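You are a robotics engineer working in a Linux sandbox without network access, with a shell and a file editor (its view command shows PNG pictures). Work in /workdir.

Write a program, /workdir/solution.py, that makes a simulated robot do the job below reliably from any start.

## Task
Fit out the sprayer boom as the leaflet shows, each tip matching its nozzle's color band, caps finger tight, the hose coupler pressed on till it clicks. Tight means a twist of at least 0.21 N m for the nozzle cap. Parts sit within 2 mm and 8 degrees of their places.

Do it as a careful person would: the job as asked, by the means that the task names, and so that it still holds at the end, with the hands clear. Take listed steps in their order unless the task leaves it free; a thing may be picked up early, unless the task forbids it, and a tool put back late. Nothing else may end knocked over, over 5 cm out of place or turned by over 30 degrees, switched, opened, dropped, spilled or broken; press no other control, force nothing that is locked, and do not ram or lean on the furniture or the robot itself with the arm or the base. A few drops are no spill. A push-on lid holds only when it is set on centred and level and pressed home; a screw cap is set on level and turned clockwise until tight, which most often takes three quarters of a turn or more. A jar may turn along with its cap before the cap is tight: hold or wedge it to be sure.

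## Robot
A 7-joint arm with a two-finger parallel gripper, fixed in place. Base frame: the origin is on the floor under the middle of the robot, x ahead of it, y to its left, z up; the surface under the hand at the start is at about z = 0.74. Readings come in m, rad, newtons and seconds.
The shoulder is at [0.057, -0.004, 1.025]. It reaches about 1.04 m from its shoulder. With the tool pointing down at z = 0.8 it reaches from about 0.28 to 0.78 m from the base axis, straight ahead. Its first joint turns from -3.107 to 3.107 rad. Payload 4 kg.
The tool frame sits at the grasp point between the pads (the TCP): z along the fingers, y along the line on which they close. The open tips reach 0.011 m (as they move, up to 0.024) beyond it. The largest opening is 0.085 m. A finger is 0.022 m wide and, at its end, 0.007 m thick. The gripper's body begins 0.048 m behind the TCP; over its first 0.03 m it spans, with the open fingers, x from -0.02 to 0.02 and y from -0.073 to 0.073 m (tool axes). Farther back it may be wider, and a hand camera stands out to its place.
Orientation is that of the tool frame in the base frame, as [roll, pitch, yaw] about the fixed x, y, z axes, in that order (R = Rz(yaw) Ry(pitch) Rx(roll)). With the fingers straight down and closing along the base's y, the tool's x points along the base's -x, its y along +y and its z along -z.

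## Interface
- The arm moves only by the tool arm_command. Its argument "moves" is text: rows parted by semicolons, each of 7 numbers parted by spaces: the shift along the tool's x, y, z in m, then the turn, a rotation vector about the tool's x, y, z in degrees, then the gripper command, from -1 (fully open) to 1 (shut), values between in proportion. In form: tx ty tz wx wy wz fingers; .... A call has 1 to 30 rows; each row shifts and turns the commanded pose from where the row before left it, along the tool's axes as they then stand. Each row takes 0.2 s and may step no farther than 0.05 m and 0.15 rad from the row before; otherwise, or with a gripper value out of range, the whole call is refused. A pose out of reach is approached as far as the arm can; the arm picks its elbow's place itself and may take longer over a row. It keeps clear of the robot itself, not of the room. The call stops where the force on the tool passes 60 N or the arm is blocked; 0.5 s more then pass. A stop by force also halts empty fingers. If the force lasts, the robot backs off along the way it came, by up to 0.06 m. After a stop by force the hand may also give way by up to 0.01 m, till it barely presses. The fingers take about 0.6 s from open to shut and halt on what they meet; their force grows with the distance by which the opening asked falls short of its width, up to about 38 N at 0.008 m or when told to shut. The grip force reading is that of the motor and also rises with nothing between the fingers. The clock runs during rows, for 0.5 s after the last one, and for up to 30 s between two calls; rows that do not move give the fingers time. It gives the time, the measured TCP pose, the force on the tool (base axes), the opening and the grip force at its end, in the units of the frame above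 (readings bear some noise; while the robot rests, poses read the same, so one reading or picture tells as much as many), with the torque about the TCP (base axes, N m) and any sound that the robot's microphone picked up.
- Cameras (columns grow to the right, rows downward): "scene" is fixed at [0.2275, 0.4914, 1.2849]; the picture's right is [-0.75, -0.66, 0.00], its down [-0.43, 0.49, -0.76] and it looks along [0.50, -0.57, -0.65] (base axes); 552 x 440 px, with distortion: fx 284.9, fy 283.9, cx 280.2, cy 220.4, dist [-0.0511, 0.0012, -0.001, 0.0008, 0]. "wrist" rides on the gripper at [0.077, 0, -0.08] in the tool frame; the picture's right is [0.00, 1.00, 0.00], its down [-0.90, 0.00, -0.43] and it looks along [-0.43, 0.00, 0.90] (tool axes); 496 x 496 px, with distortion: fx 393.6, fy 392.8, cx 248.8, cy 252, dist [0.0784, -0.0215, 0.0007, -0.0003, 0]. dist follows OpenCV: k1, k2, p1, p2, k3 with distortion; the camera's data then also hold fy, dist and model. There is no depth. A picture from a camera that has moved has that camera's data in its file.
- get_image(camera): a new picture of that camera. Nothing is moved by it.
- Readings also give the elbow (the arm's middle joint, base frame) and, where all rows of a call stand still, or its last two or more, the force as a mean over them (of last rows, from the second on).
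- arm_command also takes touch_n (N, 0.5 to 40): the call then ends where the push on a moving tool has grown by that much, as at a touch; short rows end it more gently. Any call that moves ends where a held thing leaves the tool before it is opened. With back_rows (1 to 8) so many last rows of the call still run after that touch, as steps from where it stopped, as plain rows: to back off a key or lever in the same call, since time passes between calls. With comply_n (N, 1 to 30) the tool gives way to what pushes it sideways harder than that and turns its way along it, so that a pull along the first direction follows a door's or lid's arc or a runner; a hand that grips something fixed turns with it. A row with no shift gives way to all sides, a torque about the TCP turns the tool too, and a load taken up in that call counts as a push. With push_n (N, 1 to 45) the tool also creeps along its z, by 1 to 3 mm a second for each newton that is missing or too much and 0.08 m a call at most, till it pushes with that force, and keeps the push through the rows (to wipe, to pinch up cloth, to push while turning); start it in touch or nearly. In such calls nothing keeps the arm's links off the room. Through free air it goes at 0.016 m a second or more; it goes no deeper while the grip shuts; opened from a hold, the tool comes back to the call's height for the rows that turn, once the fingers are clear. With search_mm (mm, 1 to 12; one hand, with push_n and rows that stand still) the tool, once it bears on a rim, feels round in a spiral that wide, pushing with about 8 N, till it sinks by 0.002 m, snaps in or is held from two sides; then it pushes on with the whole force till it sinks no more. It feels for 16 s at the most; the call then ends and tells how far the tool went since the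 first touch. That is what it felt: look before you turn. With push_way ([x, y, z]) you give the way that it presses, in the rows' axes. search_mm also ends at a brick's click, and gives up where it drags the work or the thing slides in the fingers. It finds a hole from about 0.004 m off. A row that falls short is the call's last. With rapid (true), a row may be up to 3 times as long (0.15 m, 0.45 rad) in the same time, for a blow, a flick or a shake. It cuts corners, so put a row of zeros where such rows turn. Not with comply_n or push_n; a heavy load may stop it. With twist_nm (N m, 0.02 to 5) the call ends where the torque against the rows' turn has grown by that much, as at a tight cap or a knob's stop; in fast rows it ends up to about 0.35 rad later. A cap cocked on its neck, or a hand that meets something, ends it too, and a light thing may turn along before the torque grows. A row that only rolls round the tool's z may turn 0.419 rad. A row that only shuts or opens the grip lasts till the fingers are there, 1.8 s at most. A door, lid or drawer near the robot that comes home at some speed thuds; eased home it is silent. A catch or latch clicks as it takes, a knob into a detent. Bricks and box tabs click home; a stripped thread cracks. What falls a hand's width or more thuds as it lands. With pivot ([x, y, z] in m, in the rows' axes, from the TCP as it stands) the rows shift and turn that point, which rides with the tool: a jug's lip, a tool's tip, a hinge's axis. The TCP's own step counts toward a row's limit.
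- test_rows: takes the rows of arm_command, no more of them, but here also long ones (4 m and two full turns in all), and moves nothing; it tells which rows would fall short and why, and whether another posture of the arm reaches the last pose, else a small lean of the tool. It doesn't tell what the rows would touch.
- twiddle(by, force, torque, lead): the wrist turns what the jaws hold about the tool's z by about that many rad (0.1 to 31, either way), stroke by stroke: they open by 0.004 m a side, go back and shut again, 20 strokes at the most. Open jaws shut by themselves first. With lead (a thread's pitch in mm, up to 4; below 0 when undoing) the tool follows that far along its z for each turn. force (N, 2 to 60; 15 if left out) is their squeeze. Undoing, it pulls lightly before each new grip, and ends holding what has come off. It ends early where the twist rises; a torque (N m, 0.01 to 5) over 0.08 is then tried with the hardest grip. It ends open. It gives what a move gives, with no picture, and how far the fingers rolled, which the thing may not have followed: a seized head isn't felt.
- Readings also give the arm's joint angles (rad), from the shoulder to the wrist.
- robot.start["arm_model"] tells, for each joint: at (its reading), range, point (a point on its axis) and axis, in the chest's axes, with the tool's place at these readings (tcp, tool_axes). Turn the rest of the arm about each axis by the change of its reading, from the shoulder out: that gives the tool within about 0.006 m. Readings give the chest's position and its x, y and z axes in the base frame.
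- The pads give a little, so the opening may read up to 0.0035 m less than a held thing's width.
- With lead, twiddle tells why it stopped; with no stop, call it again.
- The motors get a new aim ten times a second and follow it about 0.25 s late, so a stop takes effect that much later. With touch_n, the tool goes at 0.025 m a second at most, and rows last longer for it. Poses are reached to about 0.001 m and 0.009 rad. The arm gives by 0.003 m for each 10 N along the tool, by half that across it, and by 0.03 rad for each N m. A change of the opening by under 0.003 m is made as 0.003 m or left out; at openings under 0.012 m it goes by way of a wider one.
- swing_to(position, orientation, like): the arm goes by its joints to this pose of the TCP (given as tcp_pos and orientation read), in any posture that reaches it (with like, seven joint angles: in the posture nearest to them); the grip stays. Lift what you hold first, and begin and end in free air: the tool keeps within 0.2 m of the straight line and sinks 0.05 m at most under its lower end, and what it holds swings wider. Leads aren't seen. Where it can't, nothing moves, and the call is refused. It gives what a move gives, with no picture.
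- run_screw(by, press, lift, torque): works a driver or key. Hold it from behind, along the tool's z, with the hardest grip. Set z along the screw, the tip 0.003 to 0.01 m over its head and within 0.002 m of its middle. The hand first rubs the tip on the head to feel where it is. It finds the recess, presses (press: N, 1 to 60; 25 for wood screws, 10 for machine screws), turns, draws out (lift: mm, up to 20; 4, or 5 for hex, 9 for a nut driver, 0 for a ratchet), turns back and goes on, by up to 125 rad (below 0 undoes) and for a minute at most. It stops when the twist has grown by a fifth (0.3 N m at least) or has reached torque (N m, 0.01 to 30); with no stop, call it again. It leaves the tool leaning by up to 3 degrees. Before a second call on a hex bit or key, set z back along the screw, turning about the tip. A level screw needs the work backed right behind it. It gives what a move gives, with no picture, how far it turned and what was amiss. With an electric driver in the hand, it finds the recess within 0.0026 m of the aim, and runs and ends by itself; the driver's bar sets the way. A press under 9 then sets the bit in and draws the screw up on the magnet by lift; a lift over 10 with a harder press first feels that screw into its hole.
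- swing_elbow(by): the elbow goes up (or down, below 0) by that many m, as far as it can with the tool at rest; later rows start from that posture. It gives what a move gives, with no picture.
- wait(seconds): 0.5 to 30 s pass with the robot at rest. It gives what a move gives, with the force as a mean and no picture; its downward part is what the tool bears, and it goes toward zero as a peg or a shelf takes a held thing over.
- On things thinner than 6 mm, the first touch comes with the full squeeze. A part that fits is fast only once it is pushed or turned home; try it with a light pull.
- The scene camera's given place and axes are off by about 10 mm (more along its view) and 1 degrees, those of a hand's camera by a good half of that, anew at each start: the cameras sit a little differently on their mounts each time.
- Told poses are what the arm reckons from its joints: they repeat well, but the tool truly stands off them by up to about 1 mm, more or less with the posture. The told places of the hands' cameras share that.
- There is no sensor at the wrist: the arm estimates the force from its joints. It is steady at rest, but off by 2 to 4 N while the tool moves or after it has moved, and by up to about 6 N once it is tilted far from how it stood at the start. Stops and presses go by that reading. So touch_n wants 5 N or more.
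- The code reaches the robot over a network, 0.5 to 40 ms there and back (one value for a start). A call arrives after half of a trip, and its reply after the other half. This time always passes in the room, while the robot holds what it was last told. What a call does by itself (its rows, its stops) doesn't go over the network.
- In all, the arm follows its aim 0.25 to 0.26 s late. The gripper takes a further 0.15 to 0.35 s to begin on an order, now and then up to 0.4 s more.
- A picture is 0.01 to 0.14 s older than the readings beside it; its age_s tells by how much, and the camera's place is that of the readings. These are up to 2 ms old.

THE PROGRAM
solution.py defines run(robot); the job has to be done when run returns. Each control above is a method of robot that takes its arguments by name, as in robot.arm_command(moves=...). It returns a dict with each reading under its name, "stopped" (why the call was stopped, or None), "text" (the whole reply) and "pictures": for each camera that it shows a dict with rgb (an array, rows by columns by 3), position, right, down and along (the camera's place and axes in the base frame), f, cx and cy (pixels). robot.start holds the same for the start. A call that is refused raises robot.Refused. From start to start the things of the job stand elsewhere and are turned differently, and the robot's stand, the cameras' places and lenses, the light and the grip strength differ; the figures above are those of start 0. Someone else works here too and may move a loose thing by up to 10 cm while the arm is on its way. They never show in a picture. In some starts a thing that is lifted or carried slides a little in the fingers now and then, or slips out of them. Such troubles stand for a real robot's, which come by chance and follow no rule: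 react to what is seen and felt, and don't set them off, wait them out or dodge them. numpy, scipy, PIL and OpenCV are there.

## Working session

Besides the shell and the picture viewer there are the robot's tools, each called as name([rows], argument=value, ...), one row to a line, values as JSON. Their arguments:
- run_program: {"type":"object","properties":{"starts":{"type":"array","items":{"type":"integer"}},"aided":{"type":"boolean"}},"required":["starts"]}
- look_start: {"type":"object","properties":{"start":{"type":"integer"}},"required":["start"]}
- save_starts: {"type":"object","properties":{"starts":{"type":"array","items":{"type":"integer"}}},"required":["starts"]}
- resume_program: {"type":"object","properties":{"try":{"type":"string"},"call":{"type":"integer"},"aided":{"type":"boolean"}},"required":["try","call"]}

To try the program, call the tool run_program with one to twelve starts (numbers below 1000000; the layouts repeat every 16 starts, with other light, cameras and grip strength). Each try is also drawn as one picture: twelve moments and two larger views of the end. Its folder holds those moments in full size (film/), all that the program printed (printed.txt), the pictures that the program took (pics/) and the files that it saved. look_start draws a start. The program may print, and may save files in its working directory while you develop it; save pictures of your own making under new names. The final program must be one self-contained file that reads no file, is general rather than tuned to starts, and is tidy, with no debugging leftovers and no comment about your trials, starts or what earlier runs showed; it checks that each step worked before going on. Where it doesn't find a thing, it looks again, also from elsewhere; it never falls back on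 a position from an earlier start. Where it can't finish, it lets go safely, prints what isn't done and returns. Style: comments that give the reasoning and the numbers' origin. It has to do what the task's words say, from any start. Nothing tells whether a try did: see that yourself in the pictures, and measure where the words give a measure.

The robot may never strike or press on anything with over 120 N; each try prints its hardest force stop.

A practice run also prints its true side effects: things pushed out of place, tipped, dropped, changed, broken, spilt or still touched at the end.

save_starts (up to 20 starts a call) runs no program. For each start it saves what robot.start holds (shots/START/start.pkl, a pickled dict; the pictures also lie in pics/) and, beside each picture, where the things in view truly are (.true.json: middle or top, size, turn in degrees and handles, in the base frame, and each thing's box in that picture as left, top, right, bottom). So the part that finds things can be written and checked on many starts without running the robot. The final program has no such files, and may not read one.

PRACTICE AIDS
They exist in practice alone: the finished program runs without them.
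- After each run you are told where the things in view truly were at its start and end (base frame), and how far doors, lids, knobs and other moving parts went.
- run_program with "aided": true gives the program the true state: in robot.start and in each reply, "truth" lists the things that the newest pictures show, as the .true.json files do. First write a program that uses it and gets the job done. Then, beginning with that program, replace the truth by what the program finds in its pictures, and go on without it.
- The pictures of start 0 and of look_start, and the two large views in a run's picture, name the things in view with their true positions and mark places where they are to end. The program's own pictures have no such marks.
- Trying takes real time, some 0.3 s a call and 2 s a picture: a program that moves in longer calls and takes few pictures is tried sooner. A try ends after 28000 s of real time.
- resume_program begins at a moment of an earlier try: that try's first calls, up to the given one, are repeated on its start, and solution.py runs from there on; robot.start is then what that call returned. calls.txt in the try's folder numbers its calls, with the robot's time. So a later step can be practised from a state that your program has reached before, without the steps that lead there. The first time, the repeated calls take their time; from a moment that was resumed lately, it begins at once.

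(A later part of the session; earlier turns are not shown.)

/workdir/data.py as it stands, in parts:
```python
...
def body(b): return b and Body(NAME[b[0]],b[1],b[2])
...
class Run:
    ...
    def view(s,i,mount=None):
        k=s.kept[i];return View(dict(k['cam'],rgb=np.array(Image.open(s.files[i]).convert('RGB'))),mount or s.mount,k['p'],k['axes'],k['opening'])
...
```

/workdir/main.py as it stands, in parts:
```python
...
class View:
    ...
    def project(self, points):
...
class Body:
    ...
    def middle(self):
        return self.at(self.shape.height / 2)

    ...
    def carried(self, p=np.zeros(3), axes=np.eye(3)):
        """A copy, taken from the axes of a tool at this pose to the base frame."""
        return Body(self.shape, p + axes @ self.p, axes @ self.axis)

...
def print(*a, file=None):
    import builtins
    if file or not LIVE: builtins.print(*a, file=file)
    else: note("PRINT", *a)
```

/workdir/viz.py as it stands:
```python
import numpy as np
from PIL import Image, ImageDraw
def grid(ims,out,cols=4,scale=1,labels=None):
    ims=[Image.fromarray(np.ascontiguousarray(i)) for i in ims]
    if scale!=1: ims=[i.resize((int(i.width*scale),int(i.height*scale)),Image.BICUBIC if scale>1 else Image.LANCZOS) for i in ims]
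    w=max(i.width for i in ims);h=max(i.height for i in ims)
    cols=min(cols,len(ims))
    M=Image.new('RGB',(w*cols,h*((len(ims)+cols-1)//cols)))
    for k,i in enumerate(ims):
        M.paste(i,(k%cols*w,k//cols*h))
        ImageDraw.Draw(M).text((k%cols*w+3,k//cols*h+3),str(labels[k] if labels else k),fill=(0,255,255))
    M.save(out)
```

run_program(starts=[617,618,620,624,633,634,636,640,616,621,622,623], aided=true)

```text
start 617: the program crashed; ended at 408 s after 223 calls; force stops 0; side effects: none; picture: runs/055_start617/film.png
truly, at the start (base frame, m): nozzle strainer middle [0.523, 0.491, 0.756], turned 142.0 degrees; sealing washer middle [0.464, 0.361, 0.769], turned -89.0 degrees; red spray tip middle [0.362, 0.079, 0.748], turned -131.0 degrees; nozzle strainer middle [0.488, 0.138, 0.756], turned -76.0 degrees; sealing washer middle [0.465, 0.321, 0.769], turned -89.0 degrees; yellow spray tip middle [0.525, 0.353, 0.748], turned 170.0 degrees; nozzle strainer middle [0.388, 0.452, 0.756], turned 52.0 degrees; sealing washer middle [0.465, 0.281, 0.769], turned -89.0 degrees; blue spray tip middle [0.659, 0.233, 0.748], turned -44.0 degrees; nozzle cap middle [0.448, 0.089, 0.748], turned -67.0 degrees; nozzle cap middle [0.458, 0.002, 0.748], turned -31.0 degrees; nozzle cap middle [0.379, 0.003, 0.748], turned 90.0 degrees; hose coupler middle [0.356, 0.317, 0.755], turned -95.0 degrees; nozzle rack middle [0.464, 0.381, 0.756], turned -89.0 degrees
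truly, at the end (base frame, m): red spray tip middle [0.362, 0.079, 0.748], turned -131.0 degrees; yellow spray tip middle [0.525, 0.353, 0.748], turned 170.0 degrees; nozzle strainer middle [0.59, 0.01, 0.806], turned -3.0 degrees; sealing washer middle [0.387, 0.381, 0.742], turned -86.0 degrees; nozzle cap middle [0.448, 0.089, 0.748], turned -67.0 degrees; nozzle cap middle [0.458, 0.002, 0.748], turned -31.0 degrees; nozzle cap middle [0.379, 0.003, 0.748], turned 90.0 degrees; hose coupler middle [0.356, 0.317, 0.755], turned -95.0 degrees; leaflet middle [0.827, 0.112, 0.873], turned -97.0 degrees; nozzle rack middle [0.464, 0.381, 0.756], turned -89.0 degrees; bump knob middle [0.41, -0.37, 0.751], turned -90.0 degrees
Traceback (most recent call last):
  File "solution.py", line 1886, in run
    F.set_aside(cheapest(P.detour(b, goal, seat) for b in parts(shape)))
    ~~~~~~~~~~~^^^^^^^^^^^^^^^^^^^^^^^^^^^^^^^^^^^^^^^^^^^^^^^^^^^^^^^^^
  File "solution.py", line 1573, in set_aside
    take, give = transfer.take, transfer.give
                 ^^^^^^^^^^^^^
AttributeError: 'NoneType' object has no attribute 'take'

start 618: the program ran to its end; ended at 524 s after 273 calls; force stops 0; side effects: none; picture: runs/055_start618/film.png
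truly, at the start (base frame, m): nozzle strainer middle [0.671, 0.412, 0.756], turned 72.0 degrees; sealing washer middle [0.476, 0.251, 0.769], turned -85.0 degrees; red spray tip middle [0.356, -0.052, 0.748], turned 98.0 degrees; nozzle strainer middle [0.352, 0.254, 0.756], turned -26.0 degrees; sealing washer middle [0.479, 0.211, 0.769], turned -85.0 degrees; yellow spray tip middle [0.487, 0.076, 0.748], turned 158.0 degrees; nozzle strainer middle [0.373, 0.194, 0.756], turned 74.0 degrees; sealing washer middle [0.483, 0.172, 0.769], turned -85.0 degrees; blue spray tip middle [0.534, 0.339, 0.748], turned 167.0 degrees; nozzle cap middle [0.36, 0.06, 0.748], turned -177.0 degrees; nozzle cap middle [0.613, -0.147, 0.748], turned -142.0 degrees; nozzle cap middle [0.436, -0.164, 0.748], turned 144.0 degrees; hose coupler middle [0.488, -0.025, 0.755], turned 36.0 degrees; nozzle rack middle [0.474, 0.271, 0.756], turned -85.0 degrees
truly, at the end (base frame, m): red spray tip middle [0.356, -0.052, 0.748], turned 98.0 degrees; nozzle cap middle [0.36, 0.06, 0.748], turned -177.0 degrees; nozzle cap middle [0.613, -0.147, 0.748], turned -142.0 degrees; nozzle cap middle [0.436, -0.164, 0.748], turned 144.0 degrees; hose coupler middle [0.488, -0.025, 0.755], turned 36.0 degrees

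start 620: the program ran to its end; ended at 514 s after 250 calls; force stops 0; side effects: none; picture: runs/055_start620/film.png
truly, at the start (base frame, m): nozzle strainer middle [0.387, -0.39, 0.756], turned 154.0 degrees; red spray tip middle [0.232, -0.413, 0.748], turned -160.0 degrees; nozzle strainer middle [0.271, -0.534, 0.756], turned -75.0 degrees; blue spray tip middle [0.314, -0.342, 0.748], turned -26.0 degrees; nozzle cap middle [0.319, -0.538, 0.748], turned 175.0 degrees; nozzle cap middle [0.157, -0.498, 0.748], turned 80.0 degrees; nozzle cap middle [0.218, -0.362, 0.748], turned 141.0 degrees; hose coupler middle [0.08, -0.433, 0.755], turned 18.0 degrees; nozzle rack middle [0.343, -0.474, 0.756], turned 179.0 degrees
truly, at the end (base frame, m): red spray tip middle [0.232, -0.413, 0.748], turned -160.0 degrees; yellow spray tip middle [-0.045, -0.459, 0.748], turned 39.0 degrees; blue spray tip middle [0.314, -0.342, 0.748], turned -26.0 degrees; nozzle cap middle [0.319, -0.538, 0.748], turned 175.0 degrees; nozzle cap middle [0.157, -0.498, 0.748], turned 80.0 degrees; nozzle cap middle [0.218, -0.362, 0.748], turned 141.0 degrees; hose coupler middle [0.08, -0.433, 0.755], turned 18.0 degrees

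start 624: the program ran to its end; ended at 493 s after 255 calls; force stops 0; side effects: none; picture: runs/055_start624/film.png
truly, at the start (base frame, m): nozzle strainer middle [0.417, 0.317, 0.756], turned -97.0 degrees; sealing washer middle [0.514, 0.279, 0.769], turned -94.0 degrees; red spray tip middle [0.446, 0.166, 0.748], turned 163.0 degrees; nozzle strainer middle [0.505, 0.018, 0.756], turned -42.0 degrees; sealing washer middle [0.511, 0.239, 0.769], turned -94.0 degrees; yellow spray tip middle [0.466, 0.094, 0.748], turned -65.0 degrees; sealing washer middle [0.509, 0.199, 0.769], turned -94.0 degrees; blue spray tip middle [0.518, 0.076, 0.748], turned 118.0 degrees; nozzle cap middle [0.423, -0.03, 0.748], turned -149.0 degrees; nozzle cap middle [0.336, 0.036, 0.748], turned 30.0 degrees; nozzle cap middle [0.364, -0.037, 0.748], turned -162.0 degrees; hose coupler middle [0.402, 0.051, 0.755], turned -171.0 degrees; nozzle rack middle [0.515, 0.299, 0.756], turned -94.0 degrees
truly, at the end (base frame, m): yellow spray tip middle [0.466, 0.094, 0.748], turned -65.0 degrees; nozzle cap middle [0.423, -0.03, 0.748], turned -149.0 degrees; nozzle cap middle [0.336, 0.036, 0.748], turned 30.0 degrees; nozzle cap middle [0.364, -0.037, 0.748], turned -162.0 degrees; hose coupler middle [0.402, 0.051, 0.755], turned -171.0 degrees

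start 633: the program ran to its end; ended at 465 s after 245 calls; force stops 0; side effects: none; picture: runs/055_start633/film.png
truly, at the start (base frame, m): nozzle strainer middle [0.523, 0.491, 0.756], turned 141.0 degrees; sealing washer middle [0.464, 0.361, 0.769], turned -89.0 degrees; red spray tip middle [0.362, 0.079, 0.748], turned -131.0 degrees; nozzle strainer middle [0.489, 0.137, 0.756], turned -76.0 degrees; sealing washer middle [0.465, 0.321, 0.769], turned -89.0 degrees; yellow spray tip middle [0.525, 0.353, 0.748], turned 170.0 degrees; nozzle strainer middle [0.388, 0.451, 0.756], turned 52.0 degrees; sealing washer middle [0.465, 0.281, 0.769], turned -89.0 degrees; blue spray tip middle [0.659, 0.232, 0.748], turned -44.0 degrees; nozzle cap middle [0.448, 0.089, 0.748], turned -68.0 degrees; nozzle cap middle [0.458, 0.001, 0.748], turned -31.0 degrees; nozzle cap middle [0.379, 0.002, 0.748], turned 90.0 degrees; hose coupler middle [0.356, 0.317, 0.755], turned -95.0 degrees; nozzle rack middle [0.464, 0.381, 0.756], turned -89.0 degrees
truly, at the end (base frame, m): sealing washer middle [0.59, 0.39, 0.824], turned -98.0 degrees; red spray tip middle [0.362, 0.079, 0.748], turned -131.0 degrees; sealing washer middle [0.59, 0.2, 0.824], turned -114.0 degrees; yellow spray tip middle [0.525, 0.353, 0.748], turned 170.0 degrees; sealing washer middle [0.39, 0.186, 0.742], turned -107.0 degrees; blue spray tip middle [0.659, 0.232, 0.748], turned -44.0 degrees; nozzle cap middle [0.448, 0.089, 0.748], turned -68.0 degrees; nozzle cap middle [0.458, 0.001, 0.748], turned -31.0 degrees; nozzle cap middle [0.379, 0.002, 0.748], turned 90.0 degrees; hose coupler middle [0.356, 0.317, 0.755], turned -95.0 degrees

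start 634: the program crashed; ended at 478 s after 244 calls; force stops 0; side effects: none; picture: runs/055_start634/film.png
truly, at the start (base frame, m): nozzle strainer middle [0.671, 0.412, 0.756], turned 72.0 degrees; sealing washer middle [0.476, 0.251, 0.769], turned -85.0 degrees; nozzle strainer middle [0.352, 0.254, 0.756], turned -26.0 degrees; sealing washer middle [0.479, 0.211, 0.769], turned -85.0 degrees; yellow spray tip middle [0.487, 0.076, 0.748], turned 158.0 degrees; nozzle strainer middle [0.373, 0.194, 0.756], turned 74.0 degrees; sealing washer middle [0.483, 0.172, 0.769], turned -85.0 degrees; blue spray tip middle [0.534, 0.339, 0.748], turned 167.0 degrees; nozzle cap middle [0.36, 0.06, 0.748], turned -177.0 degrees; nozzle cap middle [0.613, -0.147, 0.748], turned -142.0 degrees; nozzle cap middle [0.436, -0.164, 0.748], turned 144.0 degrees; hose coupler middle [0.488, -0.025, 0.755], turned 36.0 degrees; nozzle rack middle [0.474, 0.271, 0.756], turned -85.0 degrees; leaflet middle [0.809, 0.271, 0.873], turned -92.0 degrees
truly, at the end (base frame, m): nozzle strainer middle [0.59, -0.04, 0.806], turned -101.0 degrees; red spray tip middle [0.356, -0.052, 0.748], turned 98.0 degrees; yellow spray tip middle [0.487, 0.076, 0.748], turned 158.0 degrees; sealing washer middle [0.391, 0.15, 0.742], turned -111.0 degrees; nozzle cap middle [0.36, 0.06, 0.748], turned -177.0 degrees; nozzle cap middle [0.613, -0.147, 0.748], turned -142.0 degrees; nozzle cap middle [0.436, -0.164, 0.748], turned 144.0 degrees; hose coupler middle [0.488, -0.025, 0.755], turned 36.0 degrees; nozzle rack middle [0.474, 0.271, 0.756], turned -85.0 degrees; leaflet middle [0.809, 0.271, 0.873], turned -92.0 degrees; bump knob middle [0.41, -0.42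, 0.751], turned -90.0 degrees
Traceback (most recent call last):
  File "solution.py", line 1886, in run
    F.set_aside(cheapest(P.detour(b, goal, seat) for b in parts(shape)))
    ~~~~~~~~~~~^^^^^^^^^^^^^^^^^^^^^^^^^^^^^^^^^^^^^^^^^^^^^^^^^^^^^^^^^
  File "solution.py", line 1573, in set_aside
    take, give = transfer.take, transfer.give
                 ^^^^^^^^^^^^^
AttributeError: 'NoneType' object has no attribute 'take'

start 636: the program crashed; ended at 529 s after 263 calls; force stops 0; side effects: none; picture: runs/055_start636/film.png
truly, at the start (base frame, m): nozzle strainer middle [0.387, -0.39, 0.756], turned 154.0 degrees; sealing washer middle [0.323, -0.473, 0.769], turned 179.0 degrees; red spray tip middle [0.232, -0.413, 0.748], turned -160.0 degrees; nozzle strainer middle [0.267, -0.571, 0.764], turned 163.0 degrees; sealing washer middle [0.283, -0.472, 0.769], turned 179.0 degrees; yellow spray tip middle [-0.045, -0.459, 0.748], turned 39.0 degrees; nozzle strainer middle [0.271, -0.534, 0.756], turned -75.0 degrees; sealing washer middle [0.243, -0.472, 0.769], turned 179.0 degrees; blue spray tip middle [0.314, -0.342, 0.748], turned -26.0 degrees; nozzle cap middle [0.319, -0.538, 0.748], turned 175.0 degrees; nozzle cap middle [0.157, -0.498, 0.748], turned 80.0 degrees; nozzle cap middle [0.218, -0.362, 0.748], turned 141.0 degrees; hose coupler middle [0.08, -0.433, 0.755], turned 18.0 degrees; bump knob middle [-0.37, -0.41, 0.751], turned 180.0 degrees
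truly, at the end (base frame, m): sealing washer middle [0.39, -0.59, 0.824], turned 165.0 degrees; red spray tip middle [0.232, -0.413, 0.748], turned -160.0 degrees; nozzle strainer middle [0.01, -0.59, 0.806], turned 161.0 degrees; sealing washer middle [0.2, -0.59, 0.831], turned 151.0 degrees; blue spray tip middle [0.314, -0.342, 0.748], turned -26.0 degrees; nozzle cap middle [0.319, -0.538, 0.748], turned 175.0 degrees; nozzle cap middle [0.157, -0.498, 0.748], turned 80.0 degrees; nozzle cap middle [0.218, -0.362, 0.748], turned 141.0 degrees; hose coupler middle [0.08, -0.433, 0.755], turned 18.0 degrees; leaflet middle [0.098, -0.78, 0.873], turned 170.0 degrees; nozzle rack middle [0.343, -0.474, 0.756], turned 179.0 degrees
Traceback (most recent call last):
  File "solution.py", line 1886, in run
    F.set_aside(cheapest(P.detour(b, goal, seat) for b in parts(shape)))
    ~~~~~~~~~~~^^^^^^^^^^^^^^^^^^^^^^^^^^^^^^^^^^^^^^^^^^^^^^^^^^^^^^^^^
  File "solution.py", line 1573, in set_aside
    take, give = transfer.take, transfer.give
                 ^^^^^^^^^^^^^
AttributeError: 'NoneType' object has no attribute 'take'

start 640: the program ran to its end; ended at 506 s after 265 calls; force stops 0; side effects: none; picture: runs/055_start640/film.png
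truly, at the start (base frame, m): nozzle strainer middle [0.417, 0.317, 0.756], turned -97.0 degrees; sealing washer middle [0.514, 0.279, 0.769], turned -94.0 degrees; red spray tip middle [0.446, 0.166, 0.748], turned 163.0 degrees; nozzle strainer middle [0.505, 0.018, 0.756], turned -42.0 degrees; sealing washer middle [0.511, 0.239, 0.769], turned -94.0 degrees; yellow spray tip middle [0.466, 0.094, 0.748], turned -65.0 degrees; nozzle strainer middle [0.5, 0.454, 0.756], turned -38.0 degrees; sealing washer middle [0.509, 0.199, 0.769], turned -94.0 degrees; blue spray tip middle [0.518, 0.076, 0.748], turned 118.0 degrees; nozzle cap middle [0.423, -0.03, 0.748], turned -149.0 degrees; nozzle cap middle [0.336, 0.036, 0.748], turned 30.0 degrees; nozzle cap middle [0.364, -0.037, 0.748], turned -162.0 degrees; hose coupler middle [0.402, 0.051, 0.755], turned -171.0 degrees; nozzle rack middle [0.515, 0.299, 0.756], turned -94.0 degrees
truly, at the end (base frame, m): sealing washer middle [0.59, 0.29, 0.824], turned -105.0 degrees; red spray tip middle [0.446, 0.166, 0.748], turned 163.0 degrees; yellow spray tip middle [0.466, 0.094, 0.748], turned -65.0 degrees; sealing washer middle [0.39, 0.3, 0.742], turned -93.0 degrees; blue spray tip middle [0.518, 0.076, 0.748], turned 118.0 degrees; nozzle cap middle [0.423, -0.03, 0.748], turned -149.0 degrees; nozzle cap middle [0.336, 0.036, 0.748], turned 30.0 degrees; nozzle cap middle [0.364, -0.037, 0.748], turned -162.0 degrees; hose coupler middle [0.402, 0.051, 0.755], turned -171.0 degrees

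start 616: the program crashed; ended at 487 s after 235 calls; force stops 0; side effects: none; picture: runs/055_start616/film.png
truly, at the start (base frame, m): nozzle strainer middle [0.598, 0.331, 0.756], turned 125.0 degrees; red spray tip middle [0.435, -0.009, 0.748], turned -44.0 degrees; nozzle strainer middle [0.434, 0.406, 0.756], turned -22.0 degrees; yellow spray tip middle [0.461, 0.207, 0.748], turned 108.0 degrees; nozzle strainer middle [0.61, 0.252, 0.764], turned -30.0 degrees; sealing washer middle [0.52, 0.32, 0.769], turned -90.0 degrees; nozzle cap middle [0.547, -0.002, 0.748], turned -1.0 degrees; nozzle cap middle [0.457, 0.278, 0.748], turned -133.0 degrees; nozzle cap middle [0.502, -0.08, 0.748], turned -128.0 degrees; hose coupler middle [0.544, 0.104, 0.755], turned -131.0 degrees; nozzle rack middle [0.52, 0.42, 0.756], turned -90.0 degrees
truly, at the end (base frame, m): red spray tip middle [0.435, -0.009, 0.748], turned -44.0 degrees; yellow spray tip middle [0.461, 0.207, 0.748], turned 108.0 degrees; nozzle strainer middle [0.64, 0.06, 0.806], turned -37.0 degrees; nozzle cap middle [0.547, -0.002, 0.748], turned -1.0 degrees; nozzle cap middle [0.457, 0.278, 0.748], turned -133.0 degrees; nozzle cap middle [0.502, -0.08, 0.748], turned -128.0 degrees; hose coupler middle [0.544, 0.104, 0.755], turned -131.0 degrees; leaflet middle [0.863, 0.255, 0.873], turned -83.0 degrees; nozzle rack middle [0.52, 0.42, 0.756], turned -90.0 degrees; bump knob middle [0.46, -0.32, 0.751], turned -90.0 degrees
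Traceback (most recent call last):
  File "solution.py", line 1886, in run
    F.set_aside(cheapest(P.detour(b, goal, seat) for b in parts(shape)))
    ~~~~~~~~~~~^^^^^^^^^^^^^^^^^^^^^^^^^^^^^^^^^^^^^^^^^^^^^^^^^^^^^^^^^
  File "solution.py", line 1573, in set_aside
    take, give = transfer.take, transfer.give
                 ^^^^^^^^^^^^^
AttributeError: 'NoneType' object has no attribute 'take'

start 621: the program ran to its end; ended at 668 s after 322 calls; force stops 0; side effects: none; picture: runs/055_start621/film.png
truly, at the start (base frame, m): nozzle strainer middle [0.446, 0.415, 0.756], turned 168.0 degrees; sealing washer middle [0.57, 0.25, 0.769], turned -90.0 degrees; red spray tip middle [0.576, 0.116, 0.748], turned -145.0 degrees; nozzle strainer middle [0.768, 0.157, 0.756], turned -27.0 degrees; sealing washer middle [0.57, 0.21, 0.769], turned -90.0 degrees; yellow spray tip middle [0.465, 0.191, 0.748], turned -83.0 degrees; nozzle strainer middle [0.666, 0.421, 0.756], turned -131.0 degrees; sealing washer middle [0.57, 0.17, 0.769], turned -90.0 degrees; blue spray tip middle [0.594, 0.024, 0.748], turned 32.0 degrees; nozzle cap middle [0.634, 0.214, 0.748], turned -163.0 degrees; nozzle cap middle [0.605, -0.03, 0.748], turned -164.0 degrees; nozzle cap middle [0.533, -0.035, 0.748], turned -172.0 degrees; hose coupler middle [0.624, -0.173, 0.755], turned -94.0 degrees; nozzle rack middle [0.57, 0.27, 0.756], turned -90.0 degrees
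truly, at the end (base frame, m): nozzle strainer middle [0.495, 0.369, 0.747], turned -142.0 degrees; sealing washer middle [0.69, 0.29, 0.824], turned -109.0 degrees; red spray tip middle [0.576, 0.116, 0.748], turned -145.0 degrees; yellow spray tip middle [0.465, 0.191, 0.748], turned -83.0 degrees; blue spray tip middle [0.594, 0.024, 0.748], turned 32.0 degrees; nozzle cap middle [0.634, 0.214, 0.748], turned -163.0 degrees; nozzle cap middle [0.605, -0.03, 0.748], turned -164.0 degrees; nozzle cap middle [0.533, -0.035, 0.748], turned -172.0 degrees; hose coupler middle [0.624, -0.173, 0.755], turned -94.0 degrees

start 622: the program ran to its end; ended at 480 s after 253 calls; force stops 0; side effects: none; picture: runs/055_start622/film.png
truly, at the start (base frame, m): nozzle strainer middle [0.457, 0.311, 0.756], turned -115.0 degrees; sealing washer middle [0.571, 0.247, 0.769], turned -85.0 degrees; red spray tip middle [0.528, -0.259, 0.748], turned 55.0 degrees; nozzle strainer middle [0.635, 0.237, 0.756], turned -35.0 degrees; sealing washer middle [0.574, 0.207, 0.769], turned -85.0 degrees; yellow spray tip middle [0.466, 0.253, 0.748], turned 69.0 degrees; nozzle strainer middle [0.62, -0.048, 0.756], turned -172.0 degrees; sealing washer middle [0.577, 0.167, 0.769], turned -85.0 degrees; blue spray tip middle [0.572, 0.035, 0.748], turned -27.0 degrees; nozzle cap middle [0.477, -0.112, 0.748], turned 103.0 degrees; nozzle cap middle [0.506, 0.022, 0.748], turned 1.0 degrees; nozzle cap middle [0.542, -0.047, 0.748], turned 103.0 degrees; hose coupler middle [0.477, -0.047, 0.755], turned 9.0 degrees; nozzle rack middle [0.569, 0.267, 0.756], turned -85.0 degrees
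truly, at the end (base frame, m): yellow spray tip middle [0.466, 0.253, 0.748], turned 69.0 degrees; nozzle cap middle [0.477, -0.112, 0.748], turned 103.0 degrees; nozzle cap middle [0.506, 0.022, 0.748], turned 1.0 degrees; nozzle cap middle [0.542, -0.047, 0.748], turned 103.0 degrees; hose coupler middle [0.477, -0.047, 0.755], turned 9.0 degrees

start 623: the program crashed; ended at 477 s after 249 calls; force stops 0; side effects: none; picture: runs/055_start623/film.png
truly, at the start (base frame, m): nozzle strainer middle [0.604, -0.024, 0.756], turned 31.0 degrees; sealing washer middle [0.554, 0.325, 0.769], turned -93.0 degrees; red spray tip middle [0.49, -0.098, 0.748], turned 53.0 degrees; nozzle strainer middle [0.452, 0.367, 0.756], turned 53.0 degrees; sealing washer middle [0.552, 0.285, 0.769], turned -93.0 degrees; yellow spray tip middle [0.566, 0.069, 0.748], turned -85.0 degrees; nozzle strainer middle [0.561, 0.183, 0.756], turned 69.0 degrees; sealing washer middle [0.549, 0.245, 0.769], turned -93.0 degrees; blue spray tip middle [0.604, 0.029, 0.748], turned -42.0 degrees; nozzle cap middle [0.598, 0.12, 0.748], turned -66.0 degrees; nozzle cap middle [0.468, 0.258, 0.748], turned -16.0 degrees; nozzle cap middle [0.489, 0.047, 0.748], turned -125.0 degrees; hose coupler middle [0.621, -0.148, 0.755], turned -23.0 degrees; nozzle rack middle [0.555, 0.345, 0.756], turned -93.0 degrees
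truly, at the end (base frame, m): sealing washer middle [0.51, 0.039, 0.747], turned 137.0 degrees; red spray tip middle [0.49, -0.098, 0.748], turned 53.0 degrees; nozzle strainer middle [0.69, -0.04, 0.806], turned 0.0 degrees; yellow spray tip middle [0.566, 0.069, 0.748], turned -85.0 degrees; blue spray tip middle [0.604, 0.029, 0.748], turned -42.0 degrees; nozzle cap middle [0.598, 0.12, 0.748], turned -66.0 degrees; nozzle cap middle [0.468, 0.258, 0.748], turned -16.0 degrees; nozzle cap middle [0.489, 0.047, 0.748], turned -126.0 degrees; hose coupler middle [0.621, -0.148, 0.755], turned -23.0 degrees; leaflet middle [0.887, 0.148, 0.873], turned -90.0 degrees; nozzle rack middle [0.555, 0.345, 0.756], turned -93.0 degrees
Traceback (most recent call last):
  File "solution.py", line 1886, in run
    F.set_aside(cheapest(P.detour(b, goal, seat) for b in parts(shape)))
    ~~~~~~~~~~~^^^^^^^^^^^^^^^^^^^^^^^^^^^^^^^^^^^^^^^^^^^^^^^^^^^^^^^^^
  File "solution.py", line 1573, in set_aside
    take, give = transfer.take, transfer.give
                 ^^^^^^^^^^^^^
AttributeError: 'NoneType' object has no attribute 'take'
```

```bash
cd /workdir && for d in runs/055*; do echo == $d; grep -E "^NOZ|^TROUBLE" $d/log.txt | cut -c1-150; done; python t30.py 055
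```

```text
== runs/055_start616
TROUBLE the washer did not come up
NOZ soft z0.831 o14.8 [5, 0] ([0, 0, -3], 0) 0.806 0 41
TROUBLE the washer is not between the pads
== runs/055_start617
TROUBLE the washer is not where it was seen
NOZ soft z0.83 o14.9 [1, 0] ([0, 2, -4], 0) 0.806 0 36
TROUBLE the washer did not come up
== runs/055_start618
NOZ soft z0.83 o15.2 [2, 0] ([0, 0, -4], 0) 0.806 0 33
NOZ soft z0.83 o15.2 [3, 0] ([0, 0, -4], 0) 0.806 0 46
NOZ soft z0.831 o15.2 [0, 0] ([0, 0, -4], 0) 0.806 0 59
== runs/055_start620
NOZ soft z0.831 o15.1 [3, 0] ([-1, 0, -3], 0) 0.806 1 33
NOZ soft z0.831 o15.1 [3, 0] ([0, 0, -3], 0) 0.806 0 46
NOZ soft z0.831 o14.9 [-1, 0] ([0, 1, -3], 0) 0.806 1 59
== runs/055_start621
TROUBLE the strainer is not between the pads
NOZ soft z0.831 o15.2 [4, 0] ([0, -1, -4], 0) 0.806 0 34
TROUBLE a move ended early (stopped in row 4: the held thing left the tool; the commanded pose is now the measured one)
NOZ soft z0.83 o14.8 [0, None] ([0, -1, -5], 0) None 0 46
NOZ soft z0.831 o14.4 [0, 0] ([-1, -1, -3], 0) 0.806 0 78
== runs/055_start622
NOZ soft z0.831 o14.8 [5, 0] ([1, -1, -4], 0) 0.806 1 33
NOZ soft z0.831 o15.2 [1, 0] ([0, 0, -4], 0) 0.806 1 46
TROUBLE a move ended early (stopped in row 15: the held thing left the tool; the commanded pose is now the measured one)
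== runs/055_start623
TROUBLE a move ended early (stopped in row 5: the held thing left the tool; the commanded pose is now the measured one)
NOZ soft z0.83 o15.2 [1, 0] ([-1, 0, -5], 0) 0.806 0 41
NOZ soft z0.83 o15.2 [0, 0] ([-1, 0, -5], 0) 0.806 0 54
== runs/055_start624
NOZ soft z0.83 o14.8 [2, 0] ([0, 0, -4], 0) 0.806 0 33
NOZ soft z0.83 o14.4 [1, 0] ([0, 0, -4], 0) 0.806 0 46
NOZ soft z0.831 o14.8 [0, 0] ([0, 0, -4], 0) 0.806 0 59
== runs/055_start633
NOZ soft z0.83 o14.8 [1, 0] ([0, 0, -4], 0) 0.806 0 33
NOZ soft z0.831 o14.8 [1, 0] ([0, 0, -4], 0) 0.806 0 46
TROUBLE the washer did not come up
== runs/055_start634
TROUBLE the washer is not between the pads
NOZ soft z0.831 o14.7 [0, 0] ([-1, 0, -4], 0) 0.806 0 41
TROUBLE the washer is not between the pads
== runs/055_start636
NOZ soft z0.831 o14.8 [1, 0] ([0, 0, -4], 0) 0.806 0 33
TROUBLE the washer has slid in the fingers
NOZ soft z0.832 o15.6 [1, 0] ([0, -1, -1], 21) 0.806 0 55
== runs/055_start640
NOZ soft z0.831 o14.8 [3, 0] ([0, 0, -4], 0) 0.806 0 33
NOZ soft z0.831 o14.8 [0, 0] ([0, 0, -4], 0) 0.806 0 46
TROUBLE the washer did not come up
pose xy | picture xy | rest xy | h | kick
[[ 0.07 -0.02 -0.03 -0.23 -0.06 -0.14  1.57  0.  ]
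 [ 0.04  0.01 -0.09  0.48  0.89 -0.21  0.92  0.  ]
 [-0.    0.1   0.12  0.09  0.    0.27  1.63  0.  ]
 [-0.15 -0.05  0.19 -0.11 -0.41  0.13  1.43  0.  ]
 [ 0.09  0.08 -0.26 -0.31 -0.23 -0.23  1.42  0.  ]
 [-0.13 -0.15 -0.42  0.33 -0.93  0.11  1.73  0.  ]
 [-0.06  0.02  0.12 -0.01 -0.65  0.14  1.36  0.  ]
 [ 0.1  -0.11  0.41 -0.69  0.02 -0.31  0.98  1.  ]
 [-0.04 -0.11  0.04 -0.27 -0.36  0.01  1.21 -1.  ]
 [ 0.03 -0.02 -0.59  0.36 -0.23 -0.18  1.3   1.  ]
 [-0.09 -0.05 -0.42  0.38 -0.39  0.36  1.22  1.  ]
 [-0.06  0.03  1.25 -0.45  0.21 -0.04  1.1   1.  ]
 [-0.03 -0.08 -0.09 -0.1  -0.9   0.03  1.03  1.  ]
 [ 0.07 -0.12  0.11 -0.29 -0.29  0.05  1.13  1.  ]
 [ 0.14 -0.15  0.41 -0.34  0.3  -0.08  1.94  1.  ]
 [-0.03 -0.01 -0.4   0.31 -1.52 -0.56  1.98  1.  ]
 [-0.1   0.1   0.28  0.69 -0.3   0.37  1.32  2.  ]
 [ 0.07  0.07  0.21  0.77 -0.12  0.29  0.88  2.  ]
 [ 0.08 -0.14  0.08  0.03  0.04  0.15  0.91  3.  ]
 [ 0.09 -0.1  -0.37 -0.47 -0.55 -0.04  1.23  3.  ]
 [ 0.04 -0.07 -0.39  0.36 -0.89  0.08  1.54  3.  ]
 [-0.11 -0.02  0.32  0.02 -0.29  0.1   1.42  3.  ]
 [ 0.11  0.05  0.18  0.09  0.45  0.3   1.32  4.  ]
 [ 0.05  0.08 -0.35 -0.61 -0.24  0.16  1.81  5.  ]
 [ 0.07  0.01  0.23 -0.07 -0.16  0.03  1.58  5.  ]]
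```

```bash
cd /workdir; for n in 049 050 051 052; do echo "== $n"; cat runs/${n}_*/log.txt | grep -E "^NOZ" | sed -E 's/^NOZ ([a-z0-9+.-]+) .* \[(-?[0-9]+|None), .*\] (\(\[.*\], ([0-9]+)\)|None).*/\1:\2\/\4/' | sort | cut -c1-40 | tr '\n' ' '; echo; done; for d in 616 633 634 640; do echo == $d; grep -B7 -E "^TROUBLE" runs/055_start$d/log.txt | cut -c1-170 | tail -18; done
```

```text
== 049
NOZ off1 [-1, 0] ([1, -1, -3], 0) 0.806  NOZ off1 [-11, 0] ([0, 0, -4], 0) 0.806  NOZ off1 [-2, 0] ([1, -1, -3], 0) 0.806  NOZ off1 [-6, 0] ([0, 1, -5], 0) 0.806 2 NOZ off1 [-62, 9] ([0, 0, -5], 180) 0.80 NOZ off1 [-9, None] ([0, 1, -5], 0) None NOZ off1 [0, 0] ([0, -1, -3], 0) 0.806 1 NOZ off1 [0, 0] ([1, 0, -4], 0) 0.806 1  NOZ off1 [0, None] ([0, 0, -6], 0) None  NOZ off1 [1, 0] ([0, 1, -4], 0) 0.806 2  NOZ off1 [1, 0] ([1, 0, -4], 0) 0.806 1  NOZ off1 [10, 1] ([0, 0, -3], 0) 0.806 2 NOZ off1 [13, 0] ([1, -1, -2], 0) 0.806  NOZ off1 [2, 0] ([-1, 1, -3], 0) 0.806 1 NOZ off1 [2, 0] ([0, -1, -4], 0) 0.806 1 NOZ off1 [2, 0] ([0, 0, -5], 0) 0.806 2  NOZ off1 [2, 1] ([0, 0, -2], 0) 0.806 1  NOZ off1 [3, 0] ([-1, 0, -3], 0) 0.806 2 NOZ off1 [3, 0] ([0, -1, -3], 0) 0.806 1 NOZ off1 [3, 0] ([0, 1, -3], 0) 0.806 1  NOZ off1 [4, 0] ([0, 1, -4], 0) 0.806 3  NOZ off1 [None, -17] None 0.806 1 26 NOZ off1 [None, -8] None 0.806 2 26 NOZ up8 [-3, 1] ([0, 1, -4], 0) 0.806 2  NOZ up8 [-39, -5] ([-1, 3, 1], 33) 0.806 NOZ up8 [-4, -1] ([0, -1, -3], 0) 0.806  NOZ up8 [2, 0] ([-1, -1, -4], 0) 0.806 2 NOZ up8 [27, 0] ([0, 0, -3], 0) 0.806 1  NOZ up8 [3, 0] ([0, 0, -3], 0) 0.806 2 3 NOZ up8 [4, 0] ([0, -1, -3], 0) 0.806 2  NOZ up8 [5, 0] ([0, 0, -4], 0) 0.806 2 3 NOZ up8 [5, 0] ([0, 0, -5], 0) 0.806 2 3 NOZ up8 [7, 0] ([0, 0, -5], 0) 0.806 1 3 NOZ up8 [None, -5] None 0.810 1 32 NOZ up8 [None, 2] None 0.806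 1 33 
== 050
d-.2:-1/0 d-.2:0/0 d-.2:0/0 d-.2:1/0 d-.2:1/0 d.2:-1/0 d.2:-1/0 d.2:-1/0 d.2:-6/0 d.2:-75/180 d.2:0/0 d.2:0/0 d.2:0/0 d.2:1/0 d.2:1/0 d.2:1/0 d.2:142/145 d.6:-1/0 d.6:-1/0 d.6:-1/0 d.6:-4/17 d.6:1/0 d.6:1/0 d.6:2/0 d.6:3/0 d.6:3/0 d.6:None/ 
== 051
back:-1/0 back:-13/0 back:-14/0 back:-2/0 back:-2/0 back:-2/0 back:-2/0 back:-3/0 back:-3/0 back:-85/163 back:1/0 back:1/0 back:2/0 back:2/0 back:28/0 back:29/90 back:3/0 back:3/0 back:3/0 back:3/0 back:3/0 back:3/0 back:4/0 back:4/0 back:4/0 back:4/0 back:4/0 back:49/90 back:5/0 back:5/0 back:None/ back:None/ back:None/ back:None/ back:None/ 
== 052
tight:-1/0 tight:-2/0 tight:-2/0 tight:-2/0 tight:-3/0 tight:-3/0 tight:-3/0 tight:-4/0 tight:-69/180 tight:0/0 tight:0/0 tight:1/0 tight:1/0 tight:2/0 tight:2/0 tight:2/0 tight:26/46 tight:3/0 tight:3/0 tight:3/0 tight:3/0 tight:3/0 tight:3/0 tight:3/0 tight:34/0 tight:4/0 tight:4/0 tight:4/0 tight:4/0 tight:6/0 tight:None/ tight:None/ tight:None/ 
== 616
  pinpoint 26 3 red nozzle [ 0.0874 -0.0335 -0.34  ]
  relocate 27 washer 1.000 [ 0.9866 -0.3075  0.    ]
  pinpoint 30 3 washer [ 0.4558 -0.0169 -0.9156]
   settle 3 [-0.4233  0.0274 -0.1079]
  STOP stopped in row 2: the held thing left the tool; the commanded pose is now the measured one  stopped in row 2: the held thing left the tool; the commanded pose is n
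  opening 15.200 5.600 [-1.1185 -0.0843  0.669 ]
  STOP stopped in row 6: the held thing left the tool; the commanded pose is now the measured one  stopped in row 6: the held thing left the tool; the commanded pose is n
TROUBLE the washer did not come up
--
the washer on the yellow nozzle cost 0.500 pitch 0 off 0.000 [0.4399 0.1102 0.7391] 0.233 0.267 lift 0.800
  pinpoint 47 3 yellow nozzle [-0.1696 -0.0647 -0.3465]
  relocate 48 washer 1.000 [0.6976 0.0103 0.    ]
  pinpoint 51 3 washer [ 0.1957 -0.2944 -0.9862]
   settle 1 [-0.2277  0.2997 -0.0459]
  STOP stopped in row 2: the held thing left the tool; the commanded pose is now the measured one  stopped in row 2: the held thing left the tool; the commanded pose is n
  opening 14.100 14.100 [-0.672  -0.3561  0.6432]
TROUBLE the washer is not between the pads
== 633
the washer on the blue nozzle cost 0.500 pitch 0 off 0.000 [0.3902 0.18   0.7396] 0.233 0.267 lift 0.800
  pinpoint 52 3 blue nozzle [-0.0299 -0.0596 -0.0951]
  relocate 53 washer 0.927 [0.2289 0.8845 0.    ]
  pinpoint 56 3 washer [ 0.2492 -0.1267 -0.6112]
   settle 2 [-0.3059  0.2655  0.2069]
  opening 14.300 10.500 [-0.6335 -0.5766  0.191 ]
  STOP stopped in row 6: the held thing left the tool; the commanded pose is now the measured one  stopped in row 6: the held thing left the tool; the commanded pose is n
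TROUBLE the washer did not come up
== 634
  opening 17.100 17.900 [-0.1802 -0.1881  0.2807]
the washer on the red nozzle cost 0.500 pitch 0 off 0.000 [0.39   0.27   0.7395] 0.233 0.267 lift 0.800
  pinpoint 26 3 red nozzle [ 0.1442  0.078  -0.0672]
  relocate 27 washer 0.945 [-0.2628 -0.6214  0.    ]
  pinpoint 30 3 washer [ 0.1314 -0.3081 -0.9179]
   settle 1 [-0.038   0.3487  0.2193]
  opening 14.000 9.400 [ 0.3507 -0.2162  0.3798]
TROUBLE the washer is not between the pads
--
  opening 17.100 18.600 [ 0.2383  0.0134 -0.1194]
the washer on the yellow nozzle cost 0.500 pitch 0 off 0.000 [0.39   0.15   0.7395] 0.233 0.267 lift 0.800
  pinpoint 47 3 yellow nozzle [-0.2087  0.0135 -0.5245]
  relocate 48 washer 0.964 [0.2776 0.1258 0.    ]
  pinpoint 51 3 washer [ 0.3632 -0.1505 -0.6391]
   settle 6 [ 0.0639  0.0526 -0.2806]
  opening 14.000 6.000 [-0.0935  0.1204  0.1805]
TROUBLE the washer is not between the pads
== 640
the washer on the blue nozzle cost 0.500 pitch 0 off 0.000 [0.3896 0.3001 0.7395] 0.233 0.267 lift 0.800
  pinpoint 52 3 blue nozzle [-0.0337 -0.1739 -0.6335]
  relocate 53 washer 0.982 [ 1.1341 -0.1282  0.    ]
  pinpoint 56 3 washer [ 0.1879 -0.1327 -0.7456]
   settle 1 [ 0.0945 -0.0778  0.2859]
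  opening 15.100 4.500 [0.0849 0.087  0.4141]
  STOP stopped in row 6: the held thing left the tool; the commanded pose is now the measured one  stopped in row 6: the held thing left the tool; the commanded pose is n
TROUBLE the washer did not come up
```

```bash
cd /workdir && cat data.py | head -60; cat t24.py; cat > t31.py <<'EOF'
from data import *
rows=[]
for n in sys.argv[1:]:
    r=Run(n);row=[]
    for s in r.stash:
        if s['tag']!='release': continue
        i=s['n']-1;k0=r.kept[i]
        held=body(k0['held']).carried(k0['p'],k0['axes'])
        v=r.view(i);c=v.project(held.middle[None])[0].astype(int)
        im=np.pad(v.rgb,((80,80),(80,80),(0,0)))[c[1]+10:c[1]+150,c[0]+10:c[0]+150]
        row.append(cv2.resize(im,(420,420),interpolation=cv2.INTER_CUBIC))
    row=(row+[row[0]*0]*3)[:3];rows.append(np.hstack(row))
im=np.vstack(rows)
if im.max()<=2: im=im*255
im=255*(im.clip(0,255)/255)**0.7
cv2.imwrite('v/c.png',im[...,::-1].astype(np.uint8))
EOF
ls runs | grep ^052 | head -3; python t31.py 055_start618 $(ls runs | grep ^052 | head -1)
```

```text
import pickle,glob,os,json,time,sys,types
from main import *
import main
from viz import grid
from PIL import Image
np.set_printoptions(suppress=True,precision=2,linewidth=200)
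SH={'nozzle strainer':STRAINER,'sealing washer':WASHER,'nozzle cap':CAP,'hose coupler':COUPLER,**{f'{c} spray tip':TIPS[c] for c in COLOURS}}
NAME={s.name:s for s in [*SH.values(),*NOZZLES.values(),INLET]}
def body(b): return b and Body(NAME[b[0]],b[1],b[2])
SHOULDER=np.array([.057,-.004,1.025])
class Run:
    def __init__(s,name):
        s.dir='runs/'+name;s.kept,s.stash=pickle.load(open(s.dir+'/kept.pkl','rb'))
        s.files=sorted(glob.glob(s.dir+'/pics/*_wrist.png'),key=lambda f:int(os.path.basename(f).split('_')[0]));s.files=s.files[len(s.files)-len(s.kept):] if len(s.files)>len(s.kept) else s.files
        m=(s.stash or s.kept)[-1]['mount'];s.mount=Mount(*m[:2]);s.mount.gains=m[2]
    def view(s,i,mount=None):
        k=s.kept[i];return View(dict(k['cam'],rgb=np.array(Image.open(s.files[i]).convert('RGB'))),mount or s.mount,k['p'],k['axes'],k['opening'])
    def truth(s,idx): return list({(t['name'],tuple(np.round(t['centre'],2))):t for i in idx for t in s.kept[i]['truth'] or []}.values())
def bench_of(st):
    d=st['bench'];B=Bench(d['middle'],bearing(d['outward'])+np.pi/2,SHOULDER);B.middle=d['middle']
    B.nozzles={k:body(v) for k,v in d['nozzles'].items()};B.inlet=body(d['inlet']);B.leaflet=d['leaflet'];B.rack=d['rack']
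    B.loose=[body(b) for b in d['loose']];B.fitted=[body(b) for b in d['fitted']]
    if B.inlet: B.model_boom()
    return B
def fake_arm():
    return Arm(types.SimpleNamespace(start=pickle.load(open('shots/0/start.pkl','rb'))))
def crop(v,bodies,half=None,size=300,others=(),gam=1,dots=True):
    b=bodies[0];c3=b.at(b.shape.section[:,1].min()/2+b.shape.section[:,1].max()/2);c=v.project(c3[None])[0]
    half=(half or 30*MM)*v.focal[0]/np.linalg.norm(c3-v.eye);k=size/2/half
    g=np.stack(np.meshgrid(np.arange(size),np.arange(size)),-1)/k+c-half
    im=np.ascontiguousarray((255*(np.clip(v.sample(g,how=cv2.INTER_CUBIC),0,255)/255)**gam).astype(np.uint8))
    for b,col in zip(bodies if dots else [],[(0,255,255),(255,0,255),(0,255,0),(255,255,0)]):
        P,T,pa=b.outline(v.eye,others);P=b.p+P@b.axes.T
        for u in (v.project(P[v.sees(P)])-c+half)*k: cv2.circle(im,tuple(int(round(x)) for x in u),1 if size>250 else 0,col,-1)
    return im
from builtins import print
from data import *
# crops round a place: t24.py run x y z half idx...
r=Run(sys.argv[1]);p=np.array(list(map(float,sys.argv[2:5])));half=float(sys.argv[5])*MM
ims=[]
for i in map(int,sys.argv[6:]):
    im=crop(r.view(i),[Body(WASHER,p)],half=half,size=300,dots=False);cv2.putText(im,str(i),(4,14),0,.5,(0,255,255));ims.append(im)
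while len(ims)%4: ims.append(ims[0]*0)
Image.fromarray(np.vstack([np.hstack(ims[k:k+4]) for k in range(0,len(ims),4)])).save('v/c.png')
052_start529
052_start530
052_start531Traceback (most recent call last):
  File "/workdir/t31.py", line 12, in <module>
    row=(row+[row[0]*0]*3)[:3];rows.append(np.hstack(row))
              ~~~^^^
IndexError: list index out of range
```

```bash
cd /workdir && python t31.py 055_start618 052_start530
```

```text
(no output)
```

View /workdir/v/c.png

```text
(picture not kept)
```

```bash
cd /workdir && cat > t32.py <<'EOF'
import glob,re,numpy as np,collections
R=[]
for f in sorted(glob.glob('runs/0[345]*/log.txt')):
    L=open(f).read().split('\n')
    for i,l in enumerate(L):
        m=re.match(r'the washer on .* pitch (-?\d+) off (\S+) \[(.*?)\]',l)
        if not m: continue
        z=float(m[3].split()[2]);o=None;tr=''
        for k in L[i+1:i+30]:
            if k.startswith('the ') or k.startswith('  set '): break
            mm=re.match(r'  opening (\S+) (\S+) \[(.*)\]',k)
            if mm and o is None: o=(float(mm[1]),float(mm[2]),float(mm[3].split()[2]))
            if k.startswith('TROUBLE'): tr=k[8:40];break
        if o: R.append((f[5:8],z,int(m[1]),float(m[2]),*o,tr))
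peg=[r for r in R if r[1]>.76];tab=[r for r in R if r[1]<.76]
print('peg',len(peg),collections.Counter(round(r[4]) for r in peg),collections.Counter(r[-1] for r in peg))
print([r for r in peg if r[4]<16.3])
print('table',len(tab),collections.Counter(r[-1] for r in tab))
for r in tab:
    if r[0]!='055' or r[-1]: print(r[0],round(r[1],4),r[2],r[4],r[5],round(r[6],1),r[-1][11:],end=' | ')
EOF
python t32.py; cat exp_w5.py; grep -n "def fingertip_reach" -A8 src/10_base.py
```

```text
peg 264 Counter({17: 212, 18: 38, 14: 5, 12: 3, 13: 3, 16: 3}) Counter({'': 246, 'the washer is not between the pa': 11, 'the washer did not come up': 4, 'a move ended early (stopped in r': 3})
[('050', 0.7668, -20, 0.005, 12.3, 0.3, 0.3095, 'the washer is not between the pa'), ('050', 0.7666, -10, 0.0, 13.7, 0.9, -0.2459, 'the washer is not between the pa'), ('050', 0.767, -20, 0.005, 14.0, 1.0, 0.3174, 'the washer is not between the pa'), ('050', 0.7706, -20, 0.005, 14.0, 0.1, -0.0166, 'the washer is not between the pa'), ('050', 0.7668, -5, 0.0, 11.5, 0.8, -0.0481, 'the washer is not between the pa'), ('050', 0.7664, -5, 0.0, 13.6, 0.9, 0.4357, 'the washer is not between the pa'), ('050', 0.7667, -10, 0.0, 13.2, 0.8, 0.0022, 'the washer is not between the pa'), ('050', 0.7676, -10, 0.0, 13.3, 0.1, -0.2696, 'the washer is not between the pa'), ('050', 0.7676, -5, 0.0, 16.1, 7.4, -0.236, 'the washer did not come up'), ('050', 0.7658, -20, 0.005, 13.1, 0.2, -0.0415, 'the washer is not between the pa'), ('050', 0.7665, -5, 0.0, 12.0, 0.4, 0.2094, 'the washer is not between the pa'), ('050', 0.767, -10, 0.0, 13.6, 0.7, 0.0613, 'the washer is not between the pa')]
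table 80 Counter({'': 57, 'the washer is not between the pa': 11, 'the washer did not come up': 7, 'the washer has slid in the finge': 3, 'a move ended early (stopped in r': 2})
041 0.7406 -10 15.3 4.5 0.2  | 041 0.7394 -5 14.8 5.8 0.5 is not between the pa | 041 0.7394 -5 14.8 6.7 0.7 is not between the pa | 041 0.7394 0 14.8 8.0 0.4 is not between the pa | 041 0.7394 0 14.8 5.9 0.0 is not between the pa | 041 0.7394 0 15.2 6.2 0.4  | 042 0.7394 0 15.2 4.9 0.8  | 047 0.7396 0 14.9 6.7 0.4  | 047 0.7396 0 14.4 9.4 0.1  | 047 0.7396 0 14.4 10.2 0.3  | 047 0.7397 -10 14.8 4.0 0.3  | 047 0.7397 0 14.8 5.0 0.4 has slid in the finge | 047 0.7397 0 15.5 6.7 -0.0  | 047 0.7402 0 16.0 0.1 0.1 is not between the pa | 047 0.7402 0 15.1 8.8 0.2  | 047 0.7402 0 14.8 5.2 -0.0  | 047 0.7398 -10 14.9 6.5 0.5  | 047 0.7398 0 14.9 5.4 0.3  | 047 0.7398 0 14.9 5.8 0.2  | 047 0.7392 0 15.3 5.1 0.5  | 047 0.7392 0 22.1 4.2 0.5 is not between the pa | 047 0.7392 0 15.3 8.6 0.6 has slid in the finge | 047 0.7399 -10 15.2 5.7 0.3  | 047 0.7399 0 14.7 7.1 0.0  | 047 0.7399 0 15.2 5.8 0.0  | 047 0.74 0 21.6 4.0 0.5 is not between the pa | 047 0.74 0 15.6 6.9 0.5  | 047 0.74 0 14.7 5.4 0.2  | 047 0.7399 -10 15.1 5.8 0.0  | 047 0.7399 0 14.8 5.3 -0.2  | 047 0.7399 0 14.8 5.9 -0.1  | 047 0.739 0 13.7 9.7 0.6 is not between the pa | 047 0.739 0 15.1 8.0 0.2  | 047 0.739 0 14.9 4.6 0.5  | 047 0.7397 -10 15.2 6.3 0.3  | 047 0.7397 0 14.7 5.2 0.1  | 047 0.7397 0 15.2 5.3 -0.0  | 047 0.7395 0 15.2 4.9 0.2  | 047 0.7395 0 14.8 5.8 0.1  | 047 0.7395 0 15.6 5.0 0.2  | 047 0.7392 -10 14.7 8.9 1.1 did not come up | 047 0.7392 -10 15.5 5.9 1.1 did not come up | 050 0.7397 -5 14.8 5.7 -0.5  | 050 0.74 -30 14.3 8.4 -0.1 did not come up | 052 0.7391 0 15.6 6.4 0.5  | 055 0.7391 -10 15.2 5.6 0.7 did not come up |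 055 0.7391 0 14.1 14.1 0.6 is not between the pa | 055 0.7398 0 15.2 4.7 -0.2 did not come up | 055 0.7401 0 15.2 5.4 0.0 d early (stopped in r | 055 0.741 -10 14.8 6.4 -0.0 d early (stopped in r | 055 0.7396 0 14.3 10.5 0.2 did not come up | 055 0.7395 0 14.0 9.4 0.4 is not between the pa | 055 0.7395 0 14.0 6.0 0.2 is not between the pa | 055 0.7398 0 14.4 3.4 -0.1 has slid in the finge | 055 0.7395 0 15.1 4.5 0.4 did not come up | 
def run(robot):
    F = Fitter(robot); F.survey(); arm, B = F.arm, F.bench; F.planner = P = Planner(arm, B, F.mount)
    rng = np.random.default_rng()
    def truth(p):
        T = [t for t in robot.get_image(camera="wrist")["truth"] if apart(np.array(t["centre"]), p) < 0.03]
        return [next((t for t in T if n in t["name"]), None) for n in ("washer", "strainer")]
    for colour in ("yellow", "blue", "red"):
        seat = B.nozzles[colour]
        try:
            step = Step(CAP, seat); step.stance = F.fetch(step); F.set_on(step); F.let_go(step.stance.opening)
            high = Body(seat.shape, seat.at(8 * MM))
            step = Step(STRAINER, high); step.tries = 9; step.stance = F.fetch(step); step.stance.lift = 1.5 * MM; F.set_on(step); F.let_go(step.stance.opening)
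            B.fitted.append(Body(CAP, seat.at(-2 * MM)))
            part = B.parts(WASHER)[0]; g = Grip(part, 0, 0); F.take(cheapest(P.stances(g, part)))
            p, A = g.pose(Body(WASHER, seat.at(10 * MM)), arm.azimuth(seat.p))
            F.travel(p + 30 * MM * UP, A); last = truth(seat.p); up = 0; note("SERIES", last)
            for n in range(30):
                h = rng.choice([1, 2, 3, 6, 12]) if n else 0
                T = turn(h * DEG * direction(rng.uniform(0, 7))) @ A
                arm.move(p + 8 * MM * UP, A); arm.move(p + ((7.5 if n else 3) + up) * MM * UP + (A - T) @ g.point, T); o = arm.opening
                arm.set_opening(26 * MM); F.grip = None; heard = arm.reading.get("heard")
                w, s = truth(seat.p)
                d = [int((a["yaw"] - b["yaw"] + 180) % 360 - 180) if a and b else None for a, b in zip((w, s), last)]; last = w, s or last[1]
                note("DROP", h, round(o / MM, 1), d, w and (np.round((w["centre"] - seat.p) / MM).astype(int).tolist(), w["tilt"]), s and (s["centre"][2], s["tilt"]), heard)
                if not w or w["tilt"] > 8 or w["centre"][2] < seat.p[2] + 10.5 * MM: break
                up = 1.4
                arm.move(p + flat(w["centre"] - seat.p) + up * MM * UP, A); arm.set_opening(13.5 * MM)
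                if not arm.holds(): note("NOHOLD"); break
        except Trouble as e: note("TROUBLE", e)
        F.let_go(0.045)
    F.travel(at_height(arm.shoulder + 0.4 * direction(arm.azimuth(arm.p)), 1.1), hand_axes(arm.azimuth(arm.p)))
92:def fingertip_reach(opening):
93-    """How far the tips stand beyond the TCP. Each finger swings on a 57.5 mm
94-    link, which gives the stated 11 mm when open and 24 mm when shut."""
95-    return np.sqrt((57.5 * MM) ** 2 - (opening / 2 - 5.7 * MM) ** 2) - 33.1 * MM
96-
```

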